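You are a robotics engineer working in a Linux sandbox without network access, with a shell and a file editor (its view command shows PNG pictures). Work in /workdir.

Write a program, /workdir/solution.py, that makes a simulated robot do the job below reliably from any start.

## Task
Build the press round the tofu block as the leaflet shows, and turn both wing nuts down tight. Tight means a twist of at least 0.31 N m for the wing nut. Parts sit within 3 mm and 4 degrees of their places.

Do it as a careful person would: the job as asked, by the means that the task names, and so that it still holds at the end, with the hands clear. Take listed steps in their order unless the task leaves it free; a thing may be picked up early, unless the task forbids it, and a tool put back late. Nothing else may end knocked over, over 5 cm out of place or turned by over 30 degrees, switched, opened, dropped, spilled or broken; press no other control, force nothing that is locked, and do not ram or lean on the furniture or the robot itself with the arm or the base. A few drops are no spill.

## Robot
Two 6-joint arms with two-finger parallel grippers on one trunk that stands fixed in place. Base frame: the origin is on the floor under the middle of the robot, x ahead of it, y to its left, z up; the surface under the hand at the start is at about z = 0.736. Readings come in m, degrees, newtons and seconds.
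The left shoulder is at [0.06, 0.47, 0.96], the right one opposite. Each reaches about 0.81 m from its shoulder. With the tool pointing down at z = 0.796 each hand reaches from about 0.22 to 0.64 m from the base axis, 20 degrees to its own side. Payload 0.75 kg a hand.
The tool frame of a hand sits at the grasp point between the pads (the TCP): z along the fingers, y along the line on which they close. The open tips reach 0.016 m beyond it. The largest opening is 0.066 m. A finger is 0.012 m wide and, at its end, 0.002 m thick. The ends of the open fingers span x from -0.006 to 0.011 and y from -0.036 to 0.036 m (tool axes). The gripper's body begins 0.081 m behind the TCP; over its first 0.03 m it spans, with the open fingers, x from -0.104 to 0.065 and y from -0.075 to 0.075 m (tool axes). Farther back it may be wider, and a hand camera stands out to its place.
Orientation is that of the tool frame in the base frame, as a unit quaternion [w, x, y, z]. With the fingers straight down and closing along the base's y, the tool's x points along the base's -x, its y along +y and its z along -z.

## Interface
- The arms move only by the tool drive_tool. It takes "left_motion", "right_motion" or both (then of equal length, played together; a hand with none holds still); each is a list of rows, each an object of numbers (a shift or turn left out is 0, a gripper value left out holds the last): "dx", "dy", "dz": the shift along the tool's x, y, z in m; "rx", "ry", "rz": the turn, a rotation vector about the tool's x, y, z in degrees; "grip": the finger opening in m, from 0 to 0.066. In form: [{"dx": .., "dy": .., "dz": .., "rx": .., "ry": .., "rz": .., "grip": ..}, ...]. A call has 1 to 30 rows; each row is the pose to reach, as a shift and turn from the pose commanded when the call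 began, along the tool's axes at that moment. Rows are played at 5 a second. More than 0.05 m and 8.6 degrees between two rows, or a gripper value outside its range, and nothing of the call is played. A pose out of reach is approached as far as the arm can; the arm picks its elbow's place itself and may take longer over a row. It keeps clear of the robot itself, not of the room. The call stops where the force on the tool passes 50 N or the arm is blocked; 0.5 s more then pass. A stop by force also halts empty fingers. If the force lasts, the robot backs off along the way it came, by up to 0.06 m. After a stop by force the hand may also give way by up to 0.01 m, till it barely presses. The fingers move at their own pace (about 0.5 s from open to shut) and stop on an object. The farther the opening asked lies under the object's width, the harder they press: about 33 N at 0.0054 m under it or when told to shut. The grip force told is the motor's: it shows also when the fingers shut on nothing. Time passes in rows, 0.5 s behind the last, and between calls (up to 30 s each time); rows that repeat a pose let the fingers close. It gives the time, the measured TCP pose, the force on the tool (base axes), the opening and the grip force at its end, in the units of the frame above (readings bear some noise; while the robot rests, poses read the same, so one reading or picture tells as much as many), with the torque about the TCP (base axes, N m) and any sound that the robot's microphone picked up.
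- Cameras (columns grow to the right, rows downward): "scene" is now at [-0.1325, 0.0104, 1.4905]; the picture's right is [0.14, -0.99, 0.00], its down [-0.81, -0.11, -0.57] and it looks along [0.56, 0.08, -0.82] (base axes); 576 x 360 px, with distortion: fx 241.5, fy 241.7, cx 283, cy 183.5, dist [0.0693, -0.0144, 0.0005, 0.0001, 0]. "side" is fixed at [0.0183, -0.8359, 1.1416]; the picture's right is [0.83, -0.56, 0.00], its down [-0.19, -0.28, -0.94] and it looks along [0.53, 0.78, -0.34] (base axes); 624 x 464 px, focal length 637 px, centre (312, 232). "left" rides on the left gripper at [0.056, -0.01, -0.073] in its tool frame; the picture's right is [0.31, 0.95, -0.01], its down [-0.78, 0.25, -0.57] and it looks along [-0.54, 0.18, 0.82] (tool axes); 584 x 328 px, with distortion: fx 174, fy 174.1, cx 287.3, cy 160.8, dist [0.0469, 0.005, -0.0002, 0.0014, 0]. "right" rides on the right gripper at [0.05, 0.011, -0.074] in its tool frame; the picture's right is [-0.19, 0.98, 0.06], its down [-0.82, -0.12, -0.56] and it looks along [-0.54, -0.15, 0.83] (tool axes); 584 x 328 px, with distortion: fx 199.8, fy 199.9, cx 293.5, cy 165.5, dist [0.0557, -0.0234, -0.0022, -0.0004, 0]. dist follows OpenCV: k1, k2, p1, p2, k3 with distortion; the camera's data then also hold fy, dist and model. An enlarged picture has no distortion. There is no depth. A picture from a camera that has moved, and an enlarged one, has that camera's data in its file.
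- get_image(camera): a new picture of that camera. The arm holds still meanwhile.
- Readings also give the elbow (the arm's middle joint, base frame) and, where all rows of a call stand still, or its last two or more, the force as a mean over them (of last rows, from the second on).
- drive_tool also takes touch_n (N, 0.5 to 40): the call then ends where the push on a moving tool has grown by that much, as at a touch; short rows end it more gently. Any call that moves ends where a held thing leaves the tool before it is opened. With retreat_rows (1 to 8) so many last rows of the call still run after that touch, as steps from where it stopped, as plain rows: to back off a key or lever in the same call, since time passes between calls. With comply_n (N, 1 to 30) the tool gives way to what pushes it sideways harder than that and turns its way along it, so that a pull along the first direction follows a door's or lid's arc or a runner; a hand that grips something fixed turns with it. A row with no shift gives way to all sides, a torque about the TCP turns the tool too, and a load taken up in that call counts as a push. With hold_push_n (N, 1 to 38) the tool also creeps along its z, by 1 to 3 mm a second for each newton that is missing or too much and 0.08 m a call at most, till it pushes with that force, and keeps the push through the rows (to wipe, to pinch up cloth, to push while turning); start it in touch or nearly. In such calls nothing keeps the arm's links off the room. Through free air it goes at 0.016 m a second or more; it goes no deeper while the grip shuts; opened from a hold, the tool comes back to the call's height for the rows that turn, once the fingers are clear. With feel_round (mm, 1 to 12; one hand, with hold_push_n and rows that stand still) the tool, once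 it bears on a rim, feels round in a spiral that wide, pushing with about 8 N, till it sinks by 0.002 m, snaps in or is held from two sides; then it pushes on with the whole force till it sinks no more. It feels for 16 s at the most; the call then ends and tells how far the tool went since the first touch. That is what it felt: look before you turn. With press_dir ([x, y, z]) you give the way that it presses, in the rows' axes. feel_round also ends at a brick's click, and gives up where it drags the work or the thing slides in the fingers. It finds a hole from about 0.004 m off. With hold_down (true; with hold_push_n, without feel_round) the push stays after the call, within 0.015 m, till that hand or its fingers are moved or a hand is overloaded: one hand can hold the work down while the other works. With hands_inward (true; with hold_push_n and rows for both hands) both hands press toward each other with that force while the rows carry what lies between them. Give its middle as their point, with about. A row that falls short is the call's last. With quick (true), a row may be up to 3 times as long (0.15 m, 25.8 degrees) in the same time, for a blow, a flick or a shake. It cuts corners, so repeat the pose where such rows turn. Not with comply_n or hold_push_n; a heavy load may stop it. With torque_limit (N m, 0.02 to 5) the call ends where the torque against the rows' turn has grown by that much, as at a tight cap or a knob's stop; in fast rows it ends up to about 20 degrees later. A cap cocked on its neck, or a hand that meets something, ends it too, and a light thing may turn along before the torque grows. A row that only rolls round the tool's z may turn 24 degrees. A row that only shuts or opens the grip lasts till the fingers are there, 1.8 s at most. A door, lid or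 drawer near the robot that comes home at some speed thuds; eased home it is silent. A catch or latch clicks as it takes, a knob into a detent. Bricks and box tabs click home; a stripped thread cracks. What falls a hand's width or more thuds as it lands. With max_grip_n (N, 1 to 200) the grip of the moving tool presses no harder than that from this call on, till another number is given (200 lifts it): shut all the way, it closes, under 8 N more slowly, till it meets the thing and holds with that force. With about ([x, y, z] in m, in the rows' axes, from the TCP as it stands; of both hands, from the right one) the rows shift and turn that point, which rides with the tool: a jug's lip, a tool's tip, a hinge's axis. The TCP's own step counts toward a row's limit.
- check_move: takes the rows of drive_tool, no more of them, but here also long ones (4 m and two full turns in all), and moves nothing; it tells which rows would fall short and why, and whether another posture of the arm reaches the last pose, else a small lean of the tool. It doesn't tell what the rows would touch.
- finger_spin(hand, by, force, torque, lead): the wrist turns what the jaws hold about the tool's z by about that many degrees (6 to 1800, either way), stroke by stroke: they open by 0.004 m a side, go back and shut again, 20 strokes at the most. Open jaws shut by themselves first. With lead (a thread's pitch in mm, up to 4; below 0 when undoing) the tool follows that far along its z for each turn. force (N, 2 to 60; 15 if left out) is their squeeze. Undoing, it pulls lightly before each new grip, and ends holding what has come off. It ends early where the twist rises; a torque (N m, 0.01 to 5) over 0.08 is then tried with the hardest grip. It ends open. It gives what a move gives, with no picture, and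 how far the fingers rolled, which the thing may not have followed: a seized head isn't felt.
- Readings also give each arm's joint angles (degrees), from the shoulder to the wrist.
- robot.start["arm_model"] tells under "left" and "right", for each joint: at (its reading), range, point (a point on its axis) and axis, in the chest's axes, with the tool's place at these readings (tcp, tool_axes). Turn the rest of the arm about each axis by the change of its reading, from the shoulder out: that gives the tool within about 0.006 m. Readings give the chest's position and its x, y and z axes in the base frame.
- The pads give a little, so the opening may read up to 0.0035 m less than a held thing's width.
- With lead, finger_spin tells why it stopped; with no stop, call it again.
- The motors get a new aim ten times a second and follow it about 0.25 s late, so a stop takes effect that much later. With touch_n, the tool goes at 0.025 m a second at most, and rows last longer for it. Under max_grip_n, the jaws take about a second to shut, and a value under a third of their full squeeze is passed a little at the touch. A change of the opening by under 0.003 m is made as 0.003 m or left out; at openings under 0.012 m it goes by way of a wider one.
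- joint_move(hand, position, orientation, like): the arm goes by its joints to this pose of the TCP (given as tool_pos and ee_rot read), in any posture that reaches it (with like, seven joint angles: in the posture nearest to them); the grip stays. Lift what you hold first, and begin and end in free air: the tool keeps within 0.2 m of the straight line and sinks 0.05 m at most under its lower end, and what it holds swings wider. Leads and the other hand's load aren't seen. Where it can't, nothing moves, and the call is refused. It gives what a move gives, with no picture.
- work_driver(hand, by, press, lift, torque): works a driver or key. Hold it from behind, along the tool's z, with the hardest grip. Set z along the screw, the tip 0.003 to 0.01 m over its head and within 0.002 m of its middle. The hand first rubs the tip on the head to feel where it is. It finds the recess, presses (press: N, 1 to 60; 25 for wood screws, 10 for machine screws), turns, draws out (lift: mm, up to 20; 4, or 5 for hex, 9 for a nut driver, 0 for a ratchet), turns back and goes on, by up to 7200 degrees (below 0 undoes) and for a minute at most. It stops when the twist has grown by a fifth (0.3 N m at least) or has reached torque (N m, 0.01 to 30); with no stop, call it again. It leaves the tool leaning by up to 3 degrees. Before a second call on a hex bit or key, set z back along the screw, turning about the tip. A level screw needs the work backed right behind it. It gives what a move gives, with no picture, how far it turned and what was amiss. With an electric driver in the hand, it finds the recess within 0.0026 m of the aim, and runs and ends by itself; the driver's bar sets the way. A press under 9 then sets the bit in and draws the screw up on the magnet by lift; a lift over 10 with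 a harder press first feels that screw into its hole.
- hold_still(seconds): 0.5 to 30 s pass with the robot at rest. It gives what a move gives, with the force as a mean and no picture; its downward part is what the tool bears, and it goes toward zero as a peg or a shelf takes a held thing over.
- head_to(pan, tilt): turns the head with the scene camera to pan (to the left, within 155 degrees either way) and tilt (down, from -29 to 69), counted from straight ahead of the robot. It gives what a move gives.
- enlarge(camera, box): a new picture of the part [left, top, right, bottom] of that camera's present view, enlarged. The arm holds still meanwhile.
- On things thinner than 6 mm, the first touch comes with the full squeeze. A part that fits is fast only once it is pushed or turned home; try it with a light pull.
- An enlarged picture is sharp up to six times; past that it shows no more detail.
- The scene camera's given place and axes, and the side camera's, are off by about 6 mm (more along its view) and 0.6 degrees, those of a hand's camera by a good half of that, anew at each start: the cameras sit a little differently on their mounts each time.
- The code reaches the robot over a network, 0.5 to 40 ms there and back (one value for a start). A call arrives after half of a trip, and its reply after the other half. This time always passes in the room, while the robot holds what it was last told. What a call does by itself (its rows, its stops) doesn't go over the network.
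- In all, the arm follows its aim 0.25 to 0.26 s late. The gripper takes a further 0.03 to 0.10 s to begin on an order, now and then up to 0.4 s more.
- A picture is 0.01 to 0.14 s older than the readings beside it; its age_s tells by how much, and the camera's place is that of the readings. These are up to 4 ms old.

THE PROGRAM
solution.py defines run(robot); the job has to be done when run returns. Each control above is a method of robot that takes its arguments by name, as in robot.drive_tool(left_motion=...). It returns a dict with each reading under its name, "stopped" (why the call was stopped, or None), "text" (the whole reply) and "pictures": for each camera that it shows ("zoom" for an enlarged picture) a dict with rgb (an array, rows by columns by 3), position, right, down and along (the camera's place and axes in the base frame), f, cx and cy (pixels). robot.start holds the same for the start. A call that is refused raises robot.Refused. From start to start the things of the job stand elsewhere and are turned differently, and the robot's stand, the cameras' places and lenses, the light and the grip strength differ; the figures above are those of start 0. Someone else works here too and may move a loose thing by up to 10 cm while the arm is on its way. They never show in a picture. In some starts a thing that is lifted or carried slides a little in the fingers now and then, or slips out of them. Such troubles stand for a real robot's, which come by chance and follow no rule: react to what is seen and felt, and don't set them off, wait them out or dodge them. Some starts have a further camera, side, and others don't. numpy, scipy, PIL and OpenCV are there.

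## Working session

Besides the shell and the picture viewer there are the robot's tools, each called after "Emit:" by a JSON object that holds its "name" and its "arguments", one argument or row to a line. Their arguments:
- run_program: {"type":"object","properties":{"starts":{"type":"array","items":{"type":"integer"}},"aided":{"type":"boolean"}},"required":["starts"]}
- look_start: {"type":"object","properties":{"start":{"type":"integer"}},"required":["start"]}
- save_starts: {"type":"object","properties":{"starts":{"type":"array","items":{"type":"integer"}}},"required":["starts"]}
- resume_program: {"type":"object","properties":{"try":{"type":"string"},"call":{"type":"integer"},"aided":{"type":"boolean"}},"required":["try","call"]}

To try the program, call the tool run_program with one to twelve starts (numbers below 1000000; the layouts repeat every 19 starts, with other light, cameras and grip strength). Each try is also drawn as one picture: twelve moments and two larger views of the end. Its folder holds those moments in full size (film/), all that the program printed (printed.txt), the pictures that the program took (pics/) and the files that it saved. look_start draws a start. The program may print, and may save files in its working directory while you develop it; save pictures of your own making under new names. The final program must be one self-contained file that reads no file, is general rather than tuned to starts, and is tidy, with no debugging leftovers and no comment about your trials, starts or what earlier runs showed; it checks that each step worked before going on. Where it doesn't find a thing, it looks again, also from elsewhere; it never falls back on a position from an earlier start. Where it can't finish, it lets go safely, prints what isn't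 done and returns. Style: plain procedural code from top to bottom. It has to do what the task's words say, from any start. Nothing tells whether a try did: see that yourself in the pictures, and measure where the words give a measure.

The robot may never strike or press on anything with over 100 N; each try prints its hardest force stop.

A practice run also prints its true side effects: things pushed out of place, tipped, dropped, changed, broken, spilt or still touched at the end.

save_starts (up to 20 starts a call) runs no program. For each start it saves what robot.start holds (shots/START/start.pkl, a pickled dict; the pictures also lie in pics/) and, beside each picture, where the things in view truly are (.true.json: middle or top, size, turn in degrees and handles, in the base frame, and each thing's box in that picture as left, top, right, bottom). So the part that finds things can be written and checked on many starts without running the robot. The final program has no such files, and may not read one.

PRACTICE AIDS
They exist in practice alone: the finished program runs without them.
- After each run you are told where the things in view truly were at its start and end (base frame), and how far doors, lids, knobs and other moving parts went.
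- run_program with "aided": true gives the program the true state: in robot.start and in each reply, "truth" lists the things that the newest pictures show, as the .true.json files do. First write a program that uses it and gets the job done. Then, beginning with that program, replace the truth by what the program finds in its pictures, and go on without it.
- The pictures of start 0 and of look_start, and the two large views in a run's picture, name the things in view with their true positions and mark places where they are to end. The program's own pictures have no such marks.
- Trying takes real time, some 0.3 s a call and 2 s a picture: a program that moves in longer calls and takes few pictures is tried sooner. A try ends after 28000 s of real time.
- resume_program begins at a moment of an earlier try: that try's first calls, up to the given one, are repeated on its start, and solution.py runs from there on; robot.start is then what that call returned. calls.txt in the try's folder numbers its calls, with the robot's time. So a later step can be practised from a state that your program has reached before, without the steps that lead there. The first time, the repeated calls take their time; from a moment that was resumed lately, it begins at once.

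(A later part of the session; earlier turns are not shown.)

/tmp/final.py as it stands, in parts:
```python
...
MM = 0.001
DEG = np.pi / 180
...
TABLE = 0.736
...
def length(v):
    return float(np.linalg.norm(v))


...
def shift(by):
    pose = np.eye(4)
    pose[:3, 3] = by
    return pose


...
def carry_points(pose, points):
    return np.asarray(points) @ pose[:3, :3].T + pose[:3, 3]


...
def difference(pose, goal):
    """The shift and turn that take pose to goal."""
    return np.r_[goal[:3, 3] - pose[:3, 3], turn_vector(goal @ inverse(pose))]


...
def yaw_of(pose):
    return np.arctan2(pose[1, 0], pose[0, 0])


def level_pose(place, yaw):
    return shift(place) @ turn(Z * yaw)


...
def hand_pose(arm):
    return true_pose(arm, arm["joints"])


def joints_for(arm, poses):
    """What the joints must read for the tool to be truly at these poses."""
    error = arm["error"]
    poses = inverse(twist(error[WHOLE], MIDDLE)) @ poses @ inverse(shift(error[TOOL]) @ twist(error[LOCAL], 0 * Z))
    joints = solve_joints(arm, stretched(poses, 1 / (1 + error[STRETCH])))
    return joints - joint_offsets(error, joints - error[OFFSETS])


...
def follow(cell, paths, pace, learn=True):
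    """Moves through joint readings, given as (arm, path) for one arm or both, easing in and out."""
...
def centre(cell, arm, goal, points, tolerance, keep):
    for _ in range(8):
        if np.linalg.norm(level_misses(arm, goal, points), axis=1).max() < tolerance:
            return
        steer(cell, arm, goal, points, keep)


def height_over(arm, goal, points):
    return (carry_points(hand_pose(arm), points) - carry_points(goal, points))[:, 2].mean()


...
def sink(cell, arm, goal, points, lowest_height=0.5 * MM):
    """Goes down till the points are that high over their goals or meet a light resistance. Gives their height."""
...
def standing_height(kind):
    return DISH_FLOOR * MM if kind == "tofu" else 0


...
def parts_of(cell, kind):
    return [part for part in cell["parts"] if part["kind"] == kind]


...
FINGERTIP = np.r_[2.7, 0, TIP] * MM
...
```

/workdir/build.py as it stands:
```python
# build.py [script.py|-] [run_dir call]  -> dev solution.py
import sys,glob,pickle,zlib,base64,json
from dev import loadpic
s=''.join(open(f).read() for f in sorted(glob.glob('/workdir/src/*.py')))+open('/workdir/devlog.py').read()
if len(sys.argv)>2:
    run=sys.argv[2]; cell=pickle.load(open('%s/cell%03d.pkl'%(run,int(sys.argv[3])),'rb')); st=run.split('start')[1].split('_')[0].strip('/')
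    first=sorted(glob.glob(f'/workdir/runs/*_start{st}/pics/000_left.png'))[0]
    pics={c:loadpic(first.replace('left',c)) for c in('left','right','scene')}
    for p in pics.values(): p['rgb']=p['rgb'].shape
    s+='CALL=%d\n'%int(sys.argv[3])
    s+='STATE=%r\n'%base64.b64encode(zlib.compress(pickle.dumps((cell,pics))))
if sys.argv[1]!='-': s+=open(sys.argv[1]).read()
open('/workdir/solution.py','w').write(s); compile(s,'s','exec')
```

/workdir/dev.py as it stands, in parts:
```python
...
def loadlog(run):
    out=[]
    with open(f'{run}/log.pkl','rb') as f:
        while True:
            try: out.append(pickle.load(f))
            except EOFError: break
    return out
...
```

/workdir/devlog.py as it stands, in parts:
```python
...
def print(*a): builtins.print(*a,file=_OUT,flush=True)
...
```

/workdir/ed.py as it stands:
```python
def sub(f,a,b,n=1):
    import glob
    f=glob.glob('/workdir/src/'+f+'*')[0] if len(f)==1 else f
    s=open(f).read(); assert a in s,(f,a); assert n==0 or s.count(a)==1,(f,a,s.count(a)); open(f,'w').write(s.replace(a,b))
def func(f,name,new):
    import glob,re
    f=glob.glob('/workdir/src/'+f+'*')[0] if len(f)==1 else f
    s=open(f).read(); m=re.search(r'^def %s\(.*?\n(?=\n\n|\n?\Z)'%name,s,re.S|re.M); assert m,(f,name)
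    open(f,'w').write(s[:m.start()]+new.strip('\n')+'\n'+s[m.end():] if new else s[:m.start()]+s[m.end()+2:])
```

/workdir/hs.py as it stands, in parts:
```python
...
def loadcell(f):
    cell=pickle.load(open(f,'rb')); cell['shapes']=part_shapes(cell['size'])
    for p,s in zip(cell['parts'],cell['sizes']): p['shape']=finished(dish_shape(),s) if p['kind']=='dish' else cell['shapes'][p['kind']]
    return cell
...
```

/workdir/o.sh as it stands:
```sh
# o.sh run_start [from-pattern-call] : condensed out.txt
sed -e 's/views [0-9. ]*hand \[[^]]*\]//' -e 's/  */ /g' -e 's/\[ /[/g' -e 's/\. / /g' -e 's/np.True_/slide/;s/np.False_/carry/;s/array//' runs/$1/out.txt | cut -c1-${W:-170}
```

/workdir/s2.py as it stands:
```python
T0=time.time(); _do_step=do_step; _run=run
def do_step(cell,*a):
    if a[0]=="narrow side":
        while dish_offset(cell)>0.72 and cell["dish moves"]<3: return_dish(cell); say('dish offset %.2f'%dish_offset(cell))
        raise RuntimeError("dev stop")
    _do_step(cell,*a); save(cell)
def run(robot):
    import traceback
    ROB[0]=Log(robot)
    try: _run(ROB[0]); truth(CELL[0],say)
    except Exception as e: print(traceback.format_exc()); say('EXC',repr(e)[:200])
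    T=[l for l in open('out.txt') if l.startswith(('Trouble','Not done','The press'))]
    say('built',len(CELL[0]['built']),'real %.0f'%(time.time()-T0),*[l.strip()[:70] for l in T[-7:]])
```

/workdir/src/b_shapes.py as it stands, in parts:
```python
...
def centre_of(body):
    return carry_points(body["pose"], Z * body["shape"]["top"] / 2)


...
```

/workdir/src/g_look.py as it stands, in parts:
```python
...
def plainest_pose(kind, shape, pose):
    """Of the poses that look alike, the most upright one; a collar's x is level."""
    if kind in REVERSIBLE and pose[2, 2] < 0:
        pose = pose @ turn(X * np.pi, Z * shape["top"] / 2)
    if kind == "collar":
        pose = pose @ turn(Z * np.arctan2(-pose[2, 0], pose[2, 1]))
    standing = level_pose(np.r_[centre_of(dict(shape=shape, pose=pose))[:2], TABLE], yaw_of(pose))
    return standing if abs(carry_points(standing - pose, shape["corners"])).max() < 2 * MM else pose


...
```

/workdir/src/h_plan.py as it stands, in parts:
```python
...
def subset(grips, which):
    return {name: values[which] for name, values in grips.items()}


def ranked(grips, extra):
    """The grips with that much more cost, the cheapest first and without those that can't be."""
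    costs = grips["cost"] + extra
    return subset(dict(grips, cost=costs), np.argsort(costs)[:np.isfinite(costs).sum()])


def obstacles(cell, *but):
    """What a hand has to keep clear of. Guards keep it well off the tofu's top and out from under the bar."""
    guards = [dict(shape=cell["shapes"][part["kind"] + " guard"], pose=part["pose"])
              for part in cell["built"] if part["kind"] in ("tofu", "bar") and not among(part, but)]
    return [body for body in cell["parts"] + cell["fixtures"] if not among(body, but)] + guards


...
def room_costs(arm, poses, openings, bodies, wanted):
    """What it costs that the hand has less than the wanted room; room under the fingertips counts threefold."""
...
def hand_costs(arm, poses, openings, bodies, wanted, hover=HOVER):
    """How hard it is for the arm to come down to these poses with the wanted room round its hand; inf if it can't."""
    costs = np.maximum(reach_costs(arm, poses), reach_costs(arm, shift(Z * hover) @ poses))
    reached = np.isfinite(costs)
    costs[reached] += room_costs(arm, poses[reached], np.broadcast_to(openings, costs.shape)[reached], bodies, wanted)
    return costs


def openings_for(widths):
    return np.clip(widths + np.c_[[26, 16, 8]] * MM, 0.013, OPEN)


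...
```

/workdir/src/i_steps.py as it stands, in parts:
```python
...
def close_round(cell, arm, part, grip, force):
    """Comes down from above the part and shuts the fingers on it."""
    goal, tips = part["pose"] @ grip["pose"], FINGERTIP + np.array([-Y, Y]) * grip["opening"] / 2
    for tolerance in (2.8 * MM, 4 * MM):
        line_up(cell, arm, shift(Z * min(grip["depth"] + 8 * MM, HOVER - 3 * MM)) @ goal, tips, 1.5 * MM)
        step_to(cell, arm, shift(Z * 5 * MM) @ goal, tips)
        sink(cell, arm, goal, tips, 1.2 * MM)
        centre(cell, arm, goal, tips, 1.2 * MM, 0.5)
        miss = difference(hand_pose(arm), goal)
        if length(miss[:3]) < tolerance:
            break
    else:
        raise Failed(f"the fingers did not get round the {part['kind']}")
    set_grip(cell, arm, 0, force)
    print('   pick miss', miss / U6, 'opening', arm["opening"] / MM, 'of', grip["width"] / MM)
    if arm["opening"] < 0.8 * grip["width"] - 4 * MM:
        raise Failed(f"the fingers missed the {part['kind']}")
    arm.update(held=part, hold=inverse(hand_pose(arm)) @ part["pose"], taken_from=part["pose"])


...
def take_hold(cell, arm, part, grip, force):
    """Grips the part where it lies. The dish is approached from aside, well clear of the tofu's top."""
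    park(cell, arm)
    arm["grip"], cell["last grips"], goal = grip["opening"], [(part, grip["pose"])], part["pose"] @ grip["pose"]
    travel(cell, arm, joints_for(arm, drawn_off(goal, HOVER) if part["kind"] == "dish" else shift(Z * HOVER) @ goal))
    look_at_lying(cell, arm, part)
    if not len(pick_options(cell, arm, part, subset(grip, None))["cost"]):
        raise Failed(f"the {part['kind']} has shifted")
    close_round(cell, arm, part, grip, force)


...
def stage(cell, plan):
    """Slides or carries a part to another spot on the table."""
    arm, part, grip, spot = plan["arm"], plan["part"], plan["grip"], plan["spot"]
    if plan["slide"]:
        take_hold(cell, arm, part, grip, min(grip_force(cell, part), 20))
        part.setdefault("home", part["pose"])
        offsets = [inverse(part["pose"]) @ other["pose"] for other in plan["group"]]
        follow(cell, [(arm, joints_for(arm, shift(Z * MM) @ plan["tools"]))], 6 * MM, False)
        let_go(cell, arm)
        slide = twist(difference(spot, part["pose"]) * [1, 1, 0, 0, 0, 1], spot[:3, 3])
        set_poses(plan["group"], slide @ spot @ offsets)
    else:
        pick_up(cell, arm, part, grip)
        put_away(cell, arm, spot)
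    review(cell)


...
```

View /workdir/runs/048_start67/look061_0.jpg

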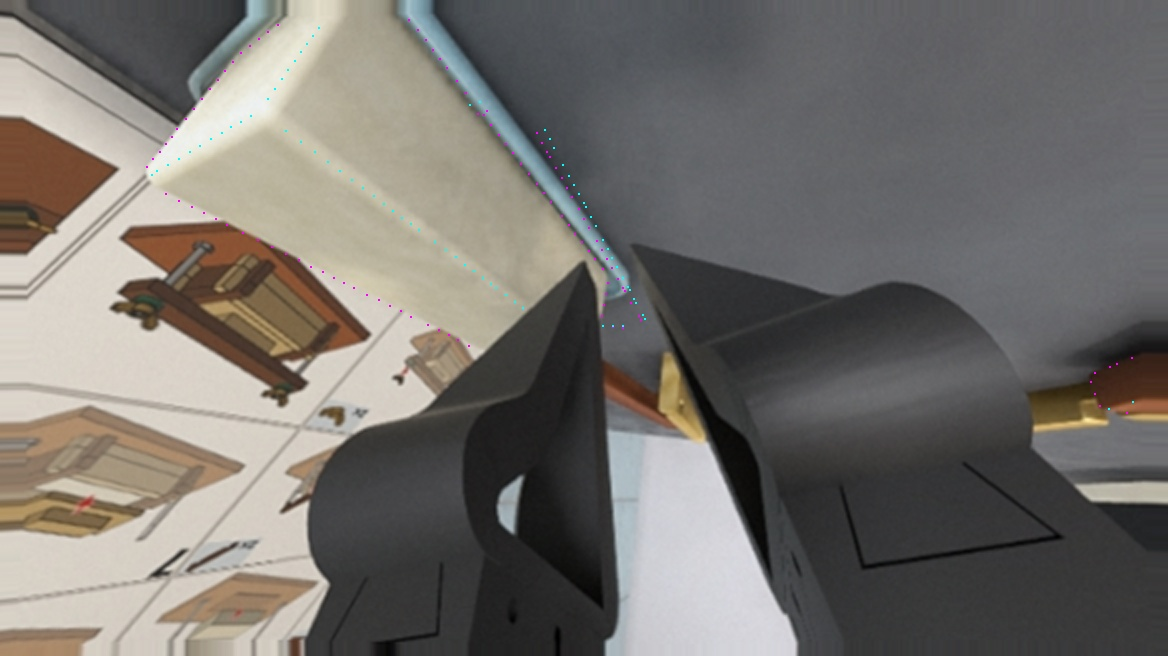

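```bash
cd /workdir && export PYTHONPATH=$PYTHONPATH:/workdir && cat > /tmp/q.py <<'E'
from hs import *
np.set_printoptions(suppress=True, linewidth=200, precision=1)
for run in ['runs/048_start67','runs/048_start29','runs/048_start48','runs/048_start86']:
    c=loadcell(sorted(glob.glob(run+'/cell*.pkl'))[1])
    LL=loadlog(run)
    T=[r for n,kw,r in LL if r.get('truth') and r['n']<=56 and n=='get_image' and kw['camera']=='scene'][-1]['truth']
    print(run,'size',c['size'],set(t['name'] for t in T) if '67' in run else '')
    for t in T:
        if not any(k in t['name'] for k in('board','nut','collar','bar','pressing')): print('  ',{k:v for k,v in t.items() if k!='box'})
    for p in [c['base']]+parts_of(c,'tofu')+parts_of(c,'dish'): print('  ',p['kind'],p['pose'][:3,3]/MM,yaw_of(p['pose'])/DEG,p['shape']['size'])
E
python /tmp/q.py | cut -c1-260
```

```text
runs/048_start67 size 0.0010797518073130425 {'cross bar', 'pressing plate', 'narrow side board', 'press collar', 'tofu block', 'press base', 'wide end board', 'wing nut', 'wide side board', 'narrow end board'}
   {'name': 'press base', 'centre': [0.35, -0.03, 0.817], 'size': [0.264, 0.147, 0.149], 'yaw': -89.0, 'tilt': 0, 'foot_top_z': [0.742, 0.892]}
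   {'name': 'tofu block', 'centre': [0.671, -0.08, 0.768], 'size': [0.123, 0.054, 0.043], 'yaw': 94.0, 'tilt': 0, 'foot_top_z': [0.746, 0.789]}
   base [353.3 -42.3 736. ] 90.74929584472692 0.0010797518073130425
   tofu [673.8 -96.4 740. ] 93.67507249861912 0.0010797518073130425
   dish [674.8 -90.3 736. ] 93.54014344206448 0.0010100000000000003
runs/048_start29 size 0.0010833753447862268 
   {'name': 'press base', 'centre': [0.35, -0.035, 0.817], 'size': [0.264, 0.147, 0.149], 'yaw': -90.0, 'tilt': 0, 'foot_top_z': [0.742, 0.892]}
   {'name': 'tofu block', 'centre': [0.672, -0.08, 0.768], 'size': [0.123, 0.054, 0.043], 'yaw': 94.0, 'tilt': 0, 'foot_top_z': [0.746, 0.789]}
   base [361.3 -41.9 736. ] 90.3069890513843 0.0010833753447862268
   tofu [683.4 -87.5 739.9] 94.22594028124199 0.0010833753447862268
   dish [686.9 -81.  736. ] 93.87189907578653 0.0009900000000000002
runs/048_start48 size 0.001079487255282722 
   {'name': 'press base', 'centre': [0.351, -0.032, 0.817], 'size': [0.264, 0.147, 0.149], 'yaw': -89.0, 'tilt': 0, 'foot_top_z': [0.742, 0.892]}
   {'name': 'tofu block', 'centre': [0.671, -0.08, 0.768], 'size': [0.123, 0.054, 0.043], 'yaw': 94.0, 'tilt': 0, 'foot_top_z': [0.746, 0.789]}
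   base [361.1 -47.6 736. ] 90.66178127168924 0.001079487255282722
   tofu [680.8 -96.7 740. ] 94.17275960365103 0.001079487255282722
   dish [683.3 -87.6 736. ] 94.96714295594847 0.00097
runs/048_start86 size 0.0010822748021831366 
   {'name': 'press base', 'centre': [0.35, -0.035, 0.817], 'size': [0.264, 0.147, 0.149], 'yaw': -89.0, 'tilt': 0, 'foot_top_z': [0.742, 0.892]}
   {'name': 'tofu block', 'centre': [0.671, -0.08, 0.768], 'size': [0.123, 0.054, 0.043], 'yaw': 94.0, 'tilt': 0, 'foot_top_z': [0.746, 0.789]}
   base [350.4 -24.6 736. ] 90.50287001148132 0.0010822748021831366
   tofu [672.5 -70.5 740. ] 93.9327789099447 0.0010822748021831366
   dish [674.9 -60.9 736. ] 95.3068628896223 0.00097
```

```bash
cd /workdir && W=170 ./o.sh 048_start29 | grep -v "centre\|sink" | sed -n '58,110p'; cat src/e_kinematics.py | sed -n 1,70p
```

```text
 [202] look dish m 0.66/123 moved [-1.6 0.2 0 0 0 -1.9]
 [202] look dish m 0.51/85 moved [-4.9 -0.3 0 0 0 2.2]
 [202] look dish m 0.75/116 moved [-0.5 -31 0 0 0 -3 ]
 pick miss [0.2 0.8 -1.1 0.5 -0.1 0.4] opening 0.0 of 2.91
 opened 26.0
 review tofu 0.70 [0 0 0.] LOST dish 0.70 [0 0 0.]
 near tofu 0.82/327 [681.4 -87.7 25.7] [93.4 0 0 ]
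 [231] NEAR tofu [680 -88 757.7] True
 dish [0.06, 0.57, 0.57, 0.52, 0.66, 0.67, 0.71, 0.57, 0.54, 0.51, 0.52, 0.51, 0.75]
PLAN dish 12.7 right at [0 40 7.] tilt 24 lean -22 w3 o13 (slide, ([-99.1, -14.2, 0 , 0 , 0 , -30 ]))
 [237] look dish m 0.72/97 moved [-3.9 4.6 0 0 0 -0.4]
 [237] look dish m 0.82/94 moved [-3 4.3 0 0 0 -2.9]
 [237] look dish m 0.83/49 moved [-3.6 -0.2 0 0 0 -0.7]
 [237] look dish m 0.83/96 moved [-1.3 -31.3 0 0 0 -4.7]
 pick miss [0.2 0.4 -0.8 0.3 -0.4 0.1] opening 0.0 of 2.91
 opened 12.8
 review tofu 0.70 [0 0 0.] LOST dish 0.70 [0 0 0.]
 near tofu 0.86/342 [677.6 -86.1 25.3] [-87 -0.1 177.6]
 [266] NEAR tofu [680 -88 757.7] True
 dish [0.02, 0.56, 0.57, 0.63, 0.76, 0.66, 0.79, 0.57, 0.56, 0.53, 0.52, 0.5, 0.76]
PLAN dish 10.6 right at [0 -40 7.] tilt -24 lean 22 w3 o13 (slide, ([-94.8, -15.8, 0 , 0 , 0 , -30 ]))
 [272] look dish m 0.74/93 moved [1.3 5.3 0 0 0 1.9]
 [272] look dish m 0.74/93 moved [1.3 5.3 0 0 0 1.9]
 [272] look dish m 0.74/93 moved [4.1 -29.6 0 0 0 1.9]
 [272] look dish m 0.63/46 moved [1.7 0.1 0 0 0 1.9]
 pick miss [-0.3 -0.8 -1.5 -0.7 0.1 -0.2] opening 2.9 of 2.91
 [282] STOP drive_tool stopped in row 13 (right hand): the held thing left the tool; the commanded pose is now the measured one
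Trouble: stopped in row 13 (right hand): the held thing left the tool; the commanded pose is now the measured one.
 opened 12.9
 review tofu 0.70 [0 0 0.] LOST dish 0.70 [0 0 0.]
 near tofu 0.90/355 [620.8 -100.1 24.9] [75.1 0 179.5]
 [304] NEAR tofu [620 -100 763.1] True
 dish [0.18, 0.74, 0.61, 0.65, 0.85, 0.86, 0.85, 0.75, 0.65, 0.53, 0.52, 0.48, 0.48]
 INSPECT
PLAN tofu 2.0 right at [11 0 13.] tilt 34 lean 0 w54 o66 
 [313] look tofu m 0.96/139 moved [0.3 -0.1 0.6 0.3 1.6 0.2]
Trouble: the tofu has shifted.
 review dish 0.70 [0 0 0.]
 near tofu 0.95/331 [620.7 -100.2 24.9] [75.1 -0 -0.7]
 [331] NEAR tofu [620 -100 763.1] True
 dish [0.24, 0.75, 0.61, 0.64, 0.85, 0.85, 0.88, 0.77, 0.64, 0.54, 0.52, 0.48, 0.47]
 INSPECT
PLAN tofu 2.5 right at [11 0 13.] tilt 34 lean 0 w54 o66 
 [340] look tofu m 0.97/144 moved [0.5 -0 0.5 0.4 1.9 0.2]
Trouble: the tofu has shifted.
 review dish 0.70 [0 0 0.]
 near tofu 0.94/336 [620.7 -100.1 24.9] [75.1 0 -0.7]
 [358] NEAR tofu [620 -100 763.1] True
 dish [0.25, 0.64, 0.63, 0.65, 0.86, 0.86, 0.88, 0.79, 0.65, 0.53, 0.54, 0.49, 0.5]
 INSPECT
PLAN tofu 3.1 right at [11 0 13.] tilt 34 lean 0 w54 o66 
 [367] look tofu m 0.96/142 moved [0.4 -0 0.6 0.3 1.7 0.2]
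Trouble: the tofu has shifted.
# ---------------------------------------------------------------- the arms' kinematics
# Joints, in radians and with the same sense on both sides: waist, shoulder, elbow, forearm roll, wrist, hand roll.

UPPER_ARM, UPPER_ARM_LEAN, FOREARM, HAND = 0.30585, 11.22 * DEG, 0.3, 0.2
JOINT_AXES = np.array([Z, Y, Y, Z, Y, Z])
LOWEST = np.array([-150, -60, 26, -100, 14, -168]) * DEG
HIGHEST = np.array([150, 69, 150, 100, 120, 168]) * DEG
MIDDLE = np.array([0.45, 0, TABLE])


def solve_joints(arm, poses):
    """The joints that give these tool poses. Out of reach, the elbow comes out below its limit."""
    axes = poses[..., :3, :3]
    wrist = poses[..., :3, 3] - HAND * axes[..., 2] - arm["shoulder"]
    span = np.linalg.norm(wrist, axis=-1)
    waist = np.arctan2(wrist[..., 1], wrist[..., 0])
    bend = np.arccos(np.clip((span ** 2 - UPPER_ARM ** 2 - FOREARM ** 2) / (2 * UPPER_ARM * FOREARM), -1, 1))
    upper = np.arccos(wrist[..., 2] / span) - np.arctan2(FOREARM * np.sin(bend), UPPER_ARM + FOREARM * np.cos(bend))
    forearm = Rotation.from_euler("ZY", np.stack([waist, upper + bend], -1)).as_matrix()
    rest = np.swapaxes(forearm, -1, -2) @ axes
    return np.stack([waist, upper - UPPER_ARM_LEAN, bend + UPPER_ARM_LEAN, np.arctan2(rest[..., 1, 2], rest[..., 0, 2]),
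                     np.arccos(np.clip(rest[..., 2, 2], -1, 1)), np.arctan2(rest[..., 2, 1], -rest[..., 2, 0])], -1)


def arm_frames(arm, joints):
    """The frame behind each joint, and last the tool's."""
    elbow = UPPER_ARM * (np.sin(UPPER_ARM_LEAN) * X + np.cos(UPPER_ARM_LEAN) * Z)
    frames = [shift(arm["shoulder"])]
    for link, axis, angle in zip((0, 0, elbow, FOREARM * Z, 0, 0), JOINT_AXES, joints):
        frames.append(frames[-1] @ shift(link) @ turn(axis * angle))
    return np.array(frames[1:] + [frames[-1] @ shift(HAND * Z)])


def within_limits(joints):
    return ((joints > LOWEST) & (joints < HIGHEST)).all(-1)


# ---------------------------------------------------------------- where a hand truly is
# An arm's error is a shift and turn of the whole arm, a stretch of the room, a shift of the tool, the joints' offsets,
# a wobble of two wrist joints, and a remainder that holds only near the present pose. A Kalman filter follows it.

WHOLE, STRETCH, TOOL, OFFSETS, WOBBLE, LOCAL = slice(6), 6, slice(7, 10), slice(10, 16), slice(16, 20), slice(20, 26)
ERROR_SPREAD = np.r_[[10 * MM] * 3, [0.6 * DEG] * 3, 0.015, [0.8 * MM] * 3, np.r_[0.7, 0.4, 0.3, 2.2, 2.4, 1.8] * DEG,
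                     [0.15 * DEG] * 4, [0.35 * MM] * 3, [0.07 * DEG] * 3]


def joint_offsets(error, joints):
    offsets = error[OFFSETS] + 0 * joints
    offsets[..., 3:5] += error[WOBBLE][:2] * np.sin(joints[..., 3:5]) + error[WOBBLE][2:] * np.cos(joints[..., 3:5])
    return offsets


def stretched(poses, factor):
    poses = np.array(poses)
    poses[..., :3, 3] = MIDDLE + (poses[..., :3, 3] - MIDDLE) * factor
    return poses


def true_pose(arm, joints, change=0):
    """Where the tool is when the joints read so."""
    error = arm["error"] + change
    pose = stretched(arm_frames(arm, joints + joint_offsets(error, joints))[-1], 1 + error[STRETCH])
    return twist(error[WHOLE], MIDDLE) @ pose @ shift(error[TOOL]) @ twist(error[LOCAL], 0 * Z)


def hand_pose(arm):
    return true_pose(arm, arm["joints"])


def joints_for(arm, poses):
```

```bash
cd /workdir && export PYTHONPATH=$PYTHONPATH:/workdir && cat ed.py && cat > /tmp/e.py <<'E'
from ed import *
sub('i','''    """Comes down from above the part and shuts the fingers on it."""
    goal, tips = part["pose"] @ grip["pose"], FINGERTIP + np.array([-Y, Y]) * grip["opening"] / 2
''','''    """Comes down from above the part and shuts the fingers on it. At the dish's low rim they sink till they touch."""
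    goal, tips = part["pose"] @ grip["pose"], FINGERTIP + np.array([-Y, Y]) * grip["opening"] / 2
    deeper = 6 * MM if part["kind"] == "dish" else 0
''')
sub('i','''        sink(cell, arm, goal, tips, 1.2 * MM)
        centre(cell, arm, goal, tips, 1.2 * MM, 0.5)
        miss = difference(hand_pose(arm), goal)
        if length(miss[:3]) < tolerance:
''','''        sink(cell, arm, goal, tips, 1.2 * MM - deeper)
        centre(cell, arm, goal, tips, 1.2 * MM, 0.5)
        miss = difference(hand_pose(arm), goal)
        if length(miss[:3] - Z * np.clip(miss[2], 0, deeper)) < tolerance:
''')
sub('i','''    if arm["opening"] < 0.8 * grip["width"] - 4 * MM:''','''    if arm["opening"] < max(0.8 * grip["width"] - 4 * MM, 1.2 * MM):''')
sub('i','''    if not len(pick_options(cell, arm, part, subset(grip, None))["cost"]):
''','''    _, bodies = pick_obstacles(cell, part)[-1]
    if np.isinf(room_costs(arm, part["pose"] @ [grip["pose"]], np.array([grip["opening"]]), bodies, MM)[0]):
''')
sub('i','''        follow(cell, [(arm, joints_for(arm, shift(Z * MM) @ plan["tools"]))], 6 * MM, False)
''','''        height = height_over(arm, part["pose"] @ grip["pose"], [FINGERTIP]) + MM
        follow(cell, [(arm, joints_for(arm, shift(Z * min(height, MM)) @ plan["tools"]))], 6 * MM, False)
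''')
func('h','pick_options','''def pick_obstacles(cell, part):
    """Choices of what to keep clear of in taking the part, each with its extra cost.

    Where there is no room inside the dish's rim otherwise, a finger may nudge the tofu aside.
    """
    if part["kind"] != "dish":
        return [(0, obstacles(cell))]
    tofus = parts_of(cell, "tofu")
    cores = [dict(tofu, shape=cell["shapes"]["tofu core"]) for tofu in tofus]
    return [(0, obstacles(cell, part)), (3, obstacles(cell, part, *tofus) + cores)]


def pick_options(cell, arm, part, grips):
    """The grips by which the arm can take the part, each with its opening, the best first."""
    poses, openings = part["pose"] @ grips["pose"], openings_for(grips["width"])
    costs = np.min([[extra + hand_costs(arm, poses, opening, bodies, 7 * MM) for opening in openings]
                    for extra, bodies in pick_obstacles(cell, part)], 0)
    return ranked(dict(grips, opening=np.choose(costs.argmin(0), openings)), costs.min(0))
''')
sub('g','''    standing = level_pose(np.r_[centre_of(dict(shape=shape, pose=pose))[:2], TABLE], yaw_of(pose))
    return standing if abs(carry_points(standing - pose, shape["corners"])).max() < 2 * MM else pose
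''','''    for height in (0, standing_height(kind)):
        standing = level_pose(np.r_[centre_of(dict(shape=shape, pose=pose))[:2], TABLE + height], yaw_of(pose))
        if abs(carry_points(standing - pose, shape["corners"])).max() < 2 * MM:
            return standing
    return pose
''')
E
python /tmp/e.py && python build.py s2.py && grep -n "def let_go" -A14 src/i_steps.py | head -3
```

```text
def sub(f,a,b,n=1):
    import glob
    f=glob.glob('/workdir/src/'+f+'*')[0] if len(f)==1 else f
    s=open(f).read(); assert a in s,(f,a); assert n==0 or s.count(a)==1,(f,a,s.count(a)); open(f,'w').write(s.replace(a,b))
def func(f,name,new):
    import glob,re
    f=glob.glob('/workdir/src/'+f+'*')[0] if len(f)==1 else f
    s=open(f).read(); m=re.search(r'^def %s\(.*?\n(?=\n\n|\n?\Z)'%name,s,re.S|re.M); assert m,(f,name)
    open(f,'w').write(s[:m.start()]+new.strip('\n')+'\n'+s[m.end():] if new else s[:m.start()]+s[m.end()+2:])
102:def let_go(cell, arm, hover=HOVER):
103-    """Stops pressing, opens the fingers as far as there is room, and draws them off along their faces."""
104-    part, pose = arm["held"], hand_pose(arm)
```

Emit:
{"name": "run_program", "arguments": {
  "starts": [29,67,48,105,124,32,31,216],
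  "aided": true
}}

```text
start 29: the program ran to its end; ended at 360 s after 175 calls; force stops 0; side effects: none; picture: runs/049_start29/film.png
truly, at the start (base frame, m): press base middle [0.472, -0.052, 0.817], turned -98.0 degrees; tofu block middle [0.672, -0.08, 0.768], turned 94.0 degrees; narrow side board middle [0.422, 0.201, 0.753], turned -109.0 degrees; narrow side board middle [0.48, 0.222, 0.753], turned -90.0 degrees; wide end board middle [0.471, -0.232, 0.764], turned 9.0 degrees; wide end board middle [0.466, -0.267, 0.764], turned 2.0 degrees; wide side board middle [0.557, 0.189, 0.764], turned -62.0 degrees; wide side board middle [0.635, 0.194, 0.764], turned -90.0 degrees; narrow end board middle [0.562, -0.327, 0.753], turned -8.0 degrees; narrow end board middle [0.435, -0.393, 0.753], turned 15.0 degrees; pressing plate middle [0.684, -0.242, 0.761], turned -84.0 degrees; cross bar middle [0.696, 0.25, 0.752], turned -82.0 degrees; press collar middle [0.578, 0.349, 0.748], turned -81.0 degrees; press collar middle [0.549, 0.432, 0.748], turned -125.0 degrees; wing nut middle [0.577, -0.407, 0.753], turned -70.0 degrees; wing nut middle [0.677, -0.363, 0.753], turned -103.0 degrees
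truly, at the end (base frame, m): press base middle [0.349, -0.034, 0.817], turned -90.0 degrees; tofu block middle [0.347, -0.035, 0.792], turned 90.0 degrees; narrow side board middle [0.422, 0.201, 0.753], turned -109.0 degrees; narrow side board middle [0.48, 0.222, 0.753], turned -90.0 degrees; wide end board middle [0.471, -0.232, 0.764], turned 9.0 degrees; wide end board middle [0.466, -0.267, 0.764], turned 2.0 degrees; wide side board middle [0.557, 0.189, 0.764], turned -62.0 degrees; wide side board middle [0.635, 0.194, 0.764], turned -90.0 degrees; narrow end board middle [0.562, -0.327, 0.753], turned -8.0 degrees; narrow end board middle [0.435, -0.393, 0.753], turned 15.0 degrees; pressing plate middle [0.684, -0.242, 0.761], turned -84.0 degrees; cross bar middle [0.696, 0.25, 0.752], turned -82.0 degrees; press collar middle [0.578, 0.349, 0.748], turned -81.0 degrees; press collar middle [0.549, 0.432, 0.748], turned -125.0 degrees; wing nut middle [0.577, -0.407, 0.753], turned -70.0 degrees; wing nut middle [0.677, -0.363, 0.753], turned -103.0 degrees
dish offset 0.17
EXC RuntimeError('dev stop')
built 1 real 463 Trouble: the fingers missed the dish.

start 67: the program ran to its end; ended at 410 s after 196 calls; force stops 0; side effects: none; picture: runs/049_start67/film.png
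truly, at the start (base frame, m): press base middle [0.472, -0.052, 0.817], turned -98.0 degrees; tofu block middle [0.671, -0.08, 0.768], turned 94.0 degrees; narrow side board middle [0.422, 0.201, 0.753], turned -109.0 degrees; narrow side board middle [0.48, 0.222, 0.753], turned -90.0 degrees; wide end board middle [0.471, -0.232, 0.764], turned 9.0 degrees; wide end board middle [0.466, -0.267, 0.764], turned 2.0 degrees; wide side board middle [0.557, 0.189, 0.764], turned -62.0 degrees; wide side board middle [0.635, 0.194, 0.764], turned -90.0 degrees; narrow end board middle [0.562, -0.327, 0.753], turned -8.0 degrees; narrow end board middle [0.435, -0.393, 0.753], turned 15.0 degrees; pressing plate middle [0.684, -0.242, 0.761], turned -84.0 degrees; cross bar middle [0.696, 0.25, 0.752], turned -82.0 degrees; press collar middle [0.578, 0.349, 0.748], turned -81.0 degrees; press collar middle [0.549, 0.432, 0.748], turned -125.0 degrees; wing nut middle [0.577, -0.407, 0.753], turned -70.0 degrees; wing nut middle [0.677, -0.363, 0.753], turned -103.0 degrees
truly, at the end (base frame, m): press base middle [0.348, -0.029, 0.817], turned -89.0 degrees; tofu block middle [0.678, -0.079, 0.768], turned 96.0 degrees; narrow side board middle [0.422, 0.201, 0.753], turned -109.0 degrees; narrow side board middle [0.48, 0.222, 0.753], turned -90.0 degrees; wide end board middle [0.471, -0.232, 0.764], turned 9.0 degrees; wide end board middle [0.466, -0.267, 0.764], turned 2.0 degrees; wide side board middle [0.557, 0.189, 0.764], turned -62.0 degrees; wide side board middle [0.635, 0.194, 0.764], turned -90.0 degrees; narrow end board middle [0.562, -0.327, 0.753], turned -8.0 degrees; narrow end board middle [0.435, -0.393, 0.753], turned 15.0 degrees;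 pressing plate middle [0.684, -0.242, 0.761], turned -84.0 degrees; cross bar middle [0.696, 0.25, 0.752], turned -82.0 degrees; press collar middle [0.578, 0.349, 0.748], turned -81.0 degrees; press collar middle [0.549, 0.432, 0.748], turned -125.0 degrees; wing nut middle [0.577, -0.407, 0.753], turned -70.0 degrees; wing nut middle [0.677, -0.363, 0.753], turned -103.0 degrees
   TRUE yaw -89.0
built 0 real 507 Trouble: the fingers missed the dish. Trouble: the fingers missed the dish. Trouble: the fingers missed the dish. Trouble: the fingers missed the dish. Trouble: the fingers missed the dish. Trouble: the fingers missed the dish. Not done: tofu, narrow side, wide end, wide side, narrow end, plate, b

start 48: the program ran to its end; ended at 327 s after 155 calls; force stops 0; side effects: none; picture: runs/049_start48/film.png
truly, at the start (base frame, m): press base middle [0.472, -0.052, 0.817], turned -98.0 degrees; tofu block middle [0.671, -0.08, 0.768], turned 94.0 degrees; narrow side board middle [0.422, 0.201, 0.753], turned -109.0 degrees; narrow side board middle [0.48, 0.222, 0.753], turned -90.0 degrees; wide end board middle [0.471, -0.232, 0.764], turned 9.0 degrees; wide end board middle [0.466, -0.267, 0.764], turned 2.0 degrees; wide side board middle [0.557, 0.189, 0.764], turned -62.0 degrees; wide side board middle [0.635, 0.194, 0.764], turned -90.0 degrees; narrow end board middle [0.562, -0.327, 0.753], turned -8.0 degrees; narrow end board middle [0.435, -0.393, 0.753], turned 15.0 degrees; pressing plate middle [0.684, -0.242, 0.761], turned -84.0 degrees; cross bar middle [0.696, 0.25, 0.752], turned -82.0 degrees; press collar middle [0.578, 0.349, 0.748], turned -81.0 degrees; press collar middle [0.549, 0.432, 0.748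], turned -125.0 degrees; wing nut middle [0.577, -0.407, 0.753], turned -70.0 degrees; wing nut middle [0.677, -0.363, 0.753], turned -103.0 degrees
truly, at the end (base frame, m): press base middle [0.351, -0.032, 0.817], turned -90.0 degrees; tofu block middle [0.351, -0.032, 0.792], turned 90.0 degrees; narrow side board middle [0.422, 0.201, 0.753], turned -109.0 degrees; narrow side board middle [0.48, 0.222, 0.753], turned -90.0 degrees; wide end board middle [0.471, -0.232, 0.764], turned 9.0 degrees; wide end board middle [0.466, -0.267, 0.764], turned 2.0 degrees; wide side board middle [0.557, 0.189, 0.764], turned -62.0 degrees; wide side board middle [0.635, 0.194, 0.764], turned -90.0 degrees; narrow end board middle [0.562, -0.327, 0.753], turned -8.0 degrees; narrow end board middle [0.435, -0.393, 0.753], turned 15.0 degrees; pressing plate middle [0.684, -0.242, 0.761], turned -84.0 degrees; cross bar middle [0.696, 0.25, 0.752], turned -82.0 degrees; press collar middle [0.578, 0.349, 0.748], turned -81.0 degrees; press collar middle [0.549, 0.432, 0.748], turned -125.0 degrees; wing nut middle [0.577, -0.407, 0.753], turned -70.0 degrees; wing nut middle [0.677, -0.363, 0.753], turned -103.0 degrees
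dish offset 0.13
EXC RuntimeError('dev stop')
built 1 real 454 Trouble: the dish has been moved.

start 105: the program ran to its end; ended at 365 s after 174 calls; force stops 0; side effects: none; picture: runs/049_start105/film.png
truly, at the start (base frame, m): press base middle [0.472, -0.052, 0.817], turned -98.0 degrees; tofu block middle [0.671, -0.08, 0.768], turned 94.0 degrees; narrow side board middle [0.422, 0.201, 0.753], turned -109.0 degrees; narrow side board middle [0.48, 0.222, 0.753], turned -90.0 degrees; wide end board middle [0.471, -0.232, 0.764], turned 9.0 degrees; wide end board middle [0.466, -0.267, 0.764], turned 2.0 degrees; wide side board middle [0.557, 0.189, 0.764], turned -62.0 degrees; wide side board middle [0.635, 0.194, 0.764], turned -90.0 degrees; narrow end board middle [0.562, -0.327, 0.753], turned -8.0 degrees; narrow end board middle [0.435, -0.393, 0.753], turned 15.0 degrees; pressing plate middle [0.684, -0.242, 0.761], turned -84.0 degrees; cross bar middle [0.696, 0.25, 0.752], turned -82.0 degrees; press collar middle [0.578, 0.349, 0.748], turned -81.0 degrees; press collar middle [0.549, 0.432, 0.748], turned -125.0 degrees; wing nut middle [0.577, -0.407, 0.753], turned -70.0 degrees; wing nut middle [0.677, -0.363, 0.753], turned -103.0 degrees
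truly, at the end (base frame, m): press base middle [0.354, -0.033, 0.817], turned -89.0 degrees; tofu block middle [0.683, -0.06, 0.768], turned 100.0 degrees; narrow side board middle [0.422, 0.201, 0.753], turned -109.0 degrees; narrow side board middle [0.48, 0.222, 0.753], turned -90.0 degrees; wide end board middle [0.471, -0.232, 0.764], turned 9.0 degrees; wide end board middle [0.466, -0.267, 0.764], turned 2.0 degrees; wide side board middle [0.557, 0.189, 0.764], turned -62.0 degrees; wide side board middle [0.635, 0.194, 0.764], turned -90.0 degrees; narrow end board middle [0.562, -0.327, 0.753], turned -8.0 degrees; narrow end board middle [0.435, -0.393, 0.753], turned 15.0 degrees; pressing plate middle [0.684, -0.242, 0.761], turned -84.0 degrees; cross bar middle [0.696, 0.25, 0.752], turned -82.0 degrees; press collar middle [0.578, 0.349, 0.748], turned -81.0 degrees; press collar middle [0.549, 0.432, 0.748], turned -125.0 degrees; wing nut middle [0.577, -0.407, 0.753], turned -70.0 degrees; wing nut middle [0.677, -0.363, 0.753], turned -103.0 degrees
   TRUE yaw -89.0
built 0 real 469 Trouble: the fingers missed the dish. Trouble: the fingers missed the dish. Trouble: the dish has been moved. Trouble: the fingers missed the dish. Trouble: the fingers missed the dish. Trouble: the fingers missed the dish. Not done: tofu, narrow side, wide end, wide side, narrow end, plate, b

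start 124: the program ran to its end; ended at 353 s after 166 calls; force stops 0; side effects: none; picture: runs/049_start124/film.png
truly, at the start (base frame, m): press base middle [0.472, -0.052, 0.817], turned -98.0 degrees; tofu block middle [0.671, -0.08, 0.768], turned 94.0 degrees; narrow side board middle [0.422, 0.201, 0.753], turned -109.0 degrees; narrow side board middle [0.48, 0.222, 0.753], turned -90.0 degrees; wide end board middle [0.471, -0.232, 0.764], turned 9.0 degrees; wide end board middle [0.466, -0.267, 0.764], turned 2.0 degrees; wide side board middle [0.557, 0.189, 0.764], turned -62.0 degrees; wide side board middle [0.635, 0.194, 0.764], turned -90.0 degrees; narrow end board middle [0.562, -0.327, 0.753], turned -8.0 degrees; narrow end board middle [0.435, -0.393, 0.753], turned 15.0 degrees; pressing plate middle [0.684, -0.242, 0.761], turned -84.0 degrees; cross bar middle [0.696, 0.25, 0.752], turned -82.0 degrees; press collar middle [0.578, 0.349, 0.748], turned -81.0 degrees; press collar middle [0.549, 0.432, 0.748], turned -125.0 degrees; wing nut middle [0.577, -0.407, 0.753], turned -70.0 degrees; wing nut middle [0.677, -0.363, 0.753], turned -103.0 degrees
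truly, at the end (base frame, m): press base middle [0.354, -0.037, 0.817], turned -91.0 degrees; tofu block middle [0.353, -0.038, 0.792], turned 90.0 degrees; narrow side board middle [0.422, 0.201, 0.753], turned -109.0 degrees; narrow side board middle [0.48, 0.222, 0.753], turned -90.0 degrees; wide end board middle [0.471, -0.232, 0.764], turned 9.0 degrees; wide end board middle [0.466, -0.267, 0.764], turned 2.0 degrees; wide side board middle [0.557, 0.189, 0.764], turned -62.0 degrees; wide side board middle [0.635, 0.194, 0.764], turned -90.0 degrees; narrow end board middle [0.562, -0.327, 0.753], turned -8.0 degrees; narrow end board middle [0.435, -0.393, 0.753], turned 15.0 degrees; pressing plate middle [0.684, -0.242, 0.761], turned -84.0 degrees; cross bar middle [0.696, 0.25, 0.752], turned -82.0 degrees; press collar middle [0.578, 0.349, 0.748], turned -81.0 degrees; press collar middle [0.549, 0.432, 0.748], turned -125.0 degrees; wing nut middle [0.577, -0.407, 0.753], turned -70.0 degrees; wing nut middle [0.677, -0.363, 0.753], turned -103.0 degrees
dish offset 0.08
EXC RuntimeError('dev stop')
built 1 real 483 Trouble: the fingers missed the dish.

start 32: the program ran to its end; ended at 361 s after 164 calls; force stops 0; side effects: none; picture: runs/049_start32/film.png
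truly, at the start (base frame, m): press base middle [0.489, -0.04, 0.813], turned -99.0 degrees; tofu block middle [0.704, -0.099, 0.771], turned 97.0 degrees; narrow side board middle [0.369, 0.066, 0.757], turned -61.0 degrees; narrow side board middle [0.48, 0.195, 0.757], turned -125.0 degrees; wide end board middle [0.597, -0.202, 0.767], turned 16.0 degrees; wide end board middle [0.425, -0.282, 0.767], turned 0.0 degrees; wide side board middle [0.573, 0.209, 0.767], turned -80.0 degrees; wide side board middle [0.607, 0.206, 0.767], turned -78.0 degrees; narrow end board middle [0.511, -0.334, 0.757], turned -13.0 degrees; narrow end board middle [0.44, -0.232, 0.757], turned 1.0 degrees; pressing plate middle [0.709, -0.248, 0.764], turned -101.0 degrees; cross bar middle [0.672, 0.166, 0.756], turned -96.0 degrees; press collar middle [0.679, 0.321, 0.753], turned -76.0 degrees; press collar middle [0.492, 0.37, 0.753], turned -61.0 degrees; wing nut middle [0.516, -0.444, 0.757], turned -43.0 degrees; wing nut middle [0.636, -0.356, 0.757], turned -78.0 degrees
truly, at the end (base frame, m): press base middle [0.348, -0.036, 0.813], turned -90.0 degrees; tofu block middle [0.349, -0.034, 0.791], turned 90.0 degrees; narrow side board middle [0.371, 0.179, 0.757], turned -60.0 degrees; narrow side board middle [0.48, 0.195, 0.757], turned -125.0 degrees; wide end board middle [0.597, -0.202, 0.767], turned 16.0 degrees; wide end board middle [0.425, -0.282, 0.767], turned 0.0 degrees; wide side board middle [0.573, 0.209, 0.767], turned -80.0 degrees; wide side board middle [0.607, 0.206, 0.767], turned -78.0 degrees; narrow end board middle [0.511, -0.334, 0.757], turned -13.0 degrees; narrow end board middle [0.44, -0.232, 0.757], turned 1.0 degrees; pressing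 plate middle [0.709, -0.248, 0.764], turned -101.0 degrees; cross bar middle [0.672, 0.166, 0.756], turned -96.0 degrees; press collar middle [0.679, 0.321, 0.753], turned -76.0 degrees; press collar middle [0.492, 0.37, 0.753], turned -61.0 degrees; wing nut middle [0.516, -0.444, 0.757], turned -43.0 degrees; wing nut middle [0.636, -0.356, 0.757], turned -78.0 degrees
dish offset 0.47
EXC RuntimeError('dev stop')
built 1 real 456

start 31: the program ran to its end; ended at 334 s after 158 calls; force stops 0; side effects: none; picture: runs/049_start31/film.png
truly, at the start (base frame, m): press base middle [0.484, -0.07, 0.817], turned -88.0 degrees; tofu block middle [0.681, -0.057, 0.77], turned -89.0 degrees; narrow side board middle [0.362, 0.139, 0.755], turned -93.0 degrees; narrow side board middle [0.423, 0.211, 0.755], turned -67.0 degrees; wide end board middle [0.489, -0.255, 0.765], turned 2.0 degrees; wide end board middle [0.523, -0.296, 0.765], turned -1.0 degrees; wide side board middle [0.578, 0.206, 0.765], turned -101.0 degrees; wide side board middle [0.632, 0.17, 0.765], turned -98.0 degrees; narrow end board middle [0.499, -0.333, 0.755], turned 10.0 degrees; narrow end board middle [0.461, -0.436, 0.755], turned 20.0 degrees; pressing plate middle [0.694, -0.305, 0.762], turned -94.0 degrees; cross bar middle [0.703, 0.191, 0.754], turned -105.0 degrees; press collar middle [0.471, 0.354, 0.75], turned -102.0 degrees; press collar middle [0.54, 0.36, 0.75], turned -84.0 degrees; wing nut middle [0.565, -0.482, 0.755], turned -55.0 degrees; wing nut middle [0.675, -0.426, 0.755], turned -66.0 degrees
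truly, at the end (base frame, m): press base middle [0.356, -0.035, 0.817], turned -89.0 degrees; tofu block middle [0.357, -0.035, 0.793], turned -89.0 degrees; narrow side board middle [0.348, 0.216, 0.755], turned -92.0 degrees; narrow side board middle [0.423, 0.211, 0.755], turned -67.0 degrees; wide end board middle [0.489, -0.255, 0.765], turned 2.0 degrees; wide end board middle [0.523, -0.296, 0.765], turned -1.0 degrees; wide side board middle [0.578, 0.206, 0.765], turned -101.0 degrees; wide side board middle [0.632, 0.17, 0.765], turned -98.0 degrees; narrow end board middle [0.499, -0.333, 0.755], turned 10.0 degrees; narrow end board middle [0.461, -0.436, 0.755], turned 20.0 degrees; pressing plate middle [0.683, -0.252, 0.762], turned -94.0 degrees; cross bar middle [0.703, 0.191, 0.754], turned -105.0 degrees; press collar middle [0.471, 0.354, 0.75], turned -102.0 degrees; press collar middle [0.54, 0.36, 0.75], turned -84.0 degrees; wing nut middle [0.565, -0.482, 0.755], turned -55.0 degrees; wing nut middle [0.675, -0.426, 0.755], turned -66.0 degrees
dish offset 0.05
EXC RuntimeError('dev stop')
built 1 real 394

start 216: the program ran to its end; ended at 374 s after 170 calls; force stops 0; side effects: none; picture: runs/049_start216/film.png
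truly, at the start (base frame, m): press base middle [0.473, -0.073, 0.821], turned -100.0 degrees; tofu block middle [0.612, -0.112, 0.774], turned 95.0 degrees; narrow side board middle [0.436, 0.186, 0.76], turned -99.0 degrees; narrow side board middle [0.495, 0.2, 0.76], turned -97.0 degrees; wide end board middle [0.421, -0.241, 0.77], turned 6.0 degrees; wide end board middle [0.402, -0.306, 0.77], turned 1.0 degrees; wide side board middle [0.592, 0.159, 0.77], turned -87.0 degrees; wide side board middle [0.641, 0.218, 0.77], turned -103.0 degrees; narrow end board middle [0.526, -0.349, 0.76], turned -6.0 degrees; narrow end board middle [0.473, -0.385, 0.76], turned -18.0 degrees; pressing plate middle [0.634, -0.302, 0.767], turned -76.0 degrees; cross bar middle [0.701, 0.199, 0.759], turned -99.0 degrees; press collar middle [0.472, 0.353, 0.755], turned -101.0 degrees; press collar middle [0.57, 0.356, 0.755], turned -139.0 degrees; wing nut middle [0.587, -0.478, 0.76], turned -12.0 degrees; wing nut middle [0.644, -0.465, 0.76], turned -103.0 degrees
truly, at the end (base frame, m): press base middle [0.351, -0.035, 0.821], turned -90.0 degrees; tofu block middle [0.353, -0.034, 0.797], turned 90.0 degrees; narrow side board middle [0.436, 0.186, 0.76], turned -99.0 degrees; narrow side board middle [0.495, 0.2, 0.76], turned -97.0 degrees; wide end board middle [0.421, -0.241, 0.77], turned 6.0 degrees; wide end board middle [0.402, -0.306, 0.77], turned 1.0 degrees; wide side board middle [0.592, 0.159, 0.77], turned -87.0 degrees; wide side board middle [0.641, 0.218, 0.77], turned -103.0 degrees; narrow end board middle [0.526, -0.349, 0.76], turned -6.0 degrees; narrow end board middle [0.473, -0.385, 0.76], turned -18.0 degrees; pressing plate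 middle [0.634, -0.302, 0.767], turned -76.0 degrees; cross bar middle [0.701, 0.199, 0.759], turned -99.0 degrees; press collar middle [0.472, 0.353, 0.755], turned -101.0 degrees; press collar middle [0.57, 0.356, 0.755], turned -139.0 degrees; wing nut middle [0.587, -0.478, 0.76], turned -12.0 degrees; wing nut middle [0.644, -0.465, 0.76], turned -103.0 degrees
dish offset 0.14
EXC RuntimeError('dev stop')
built 1 real 479
```

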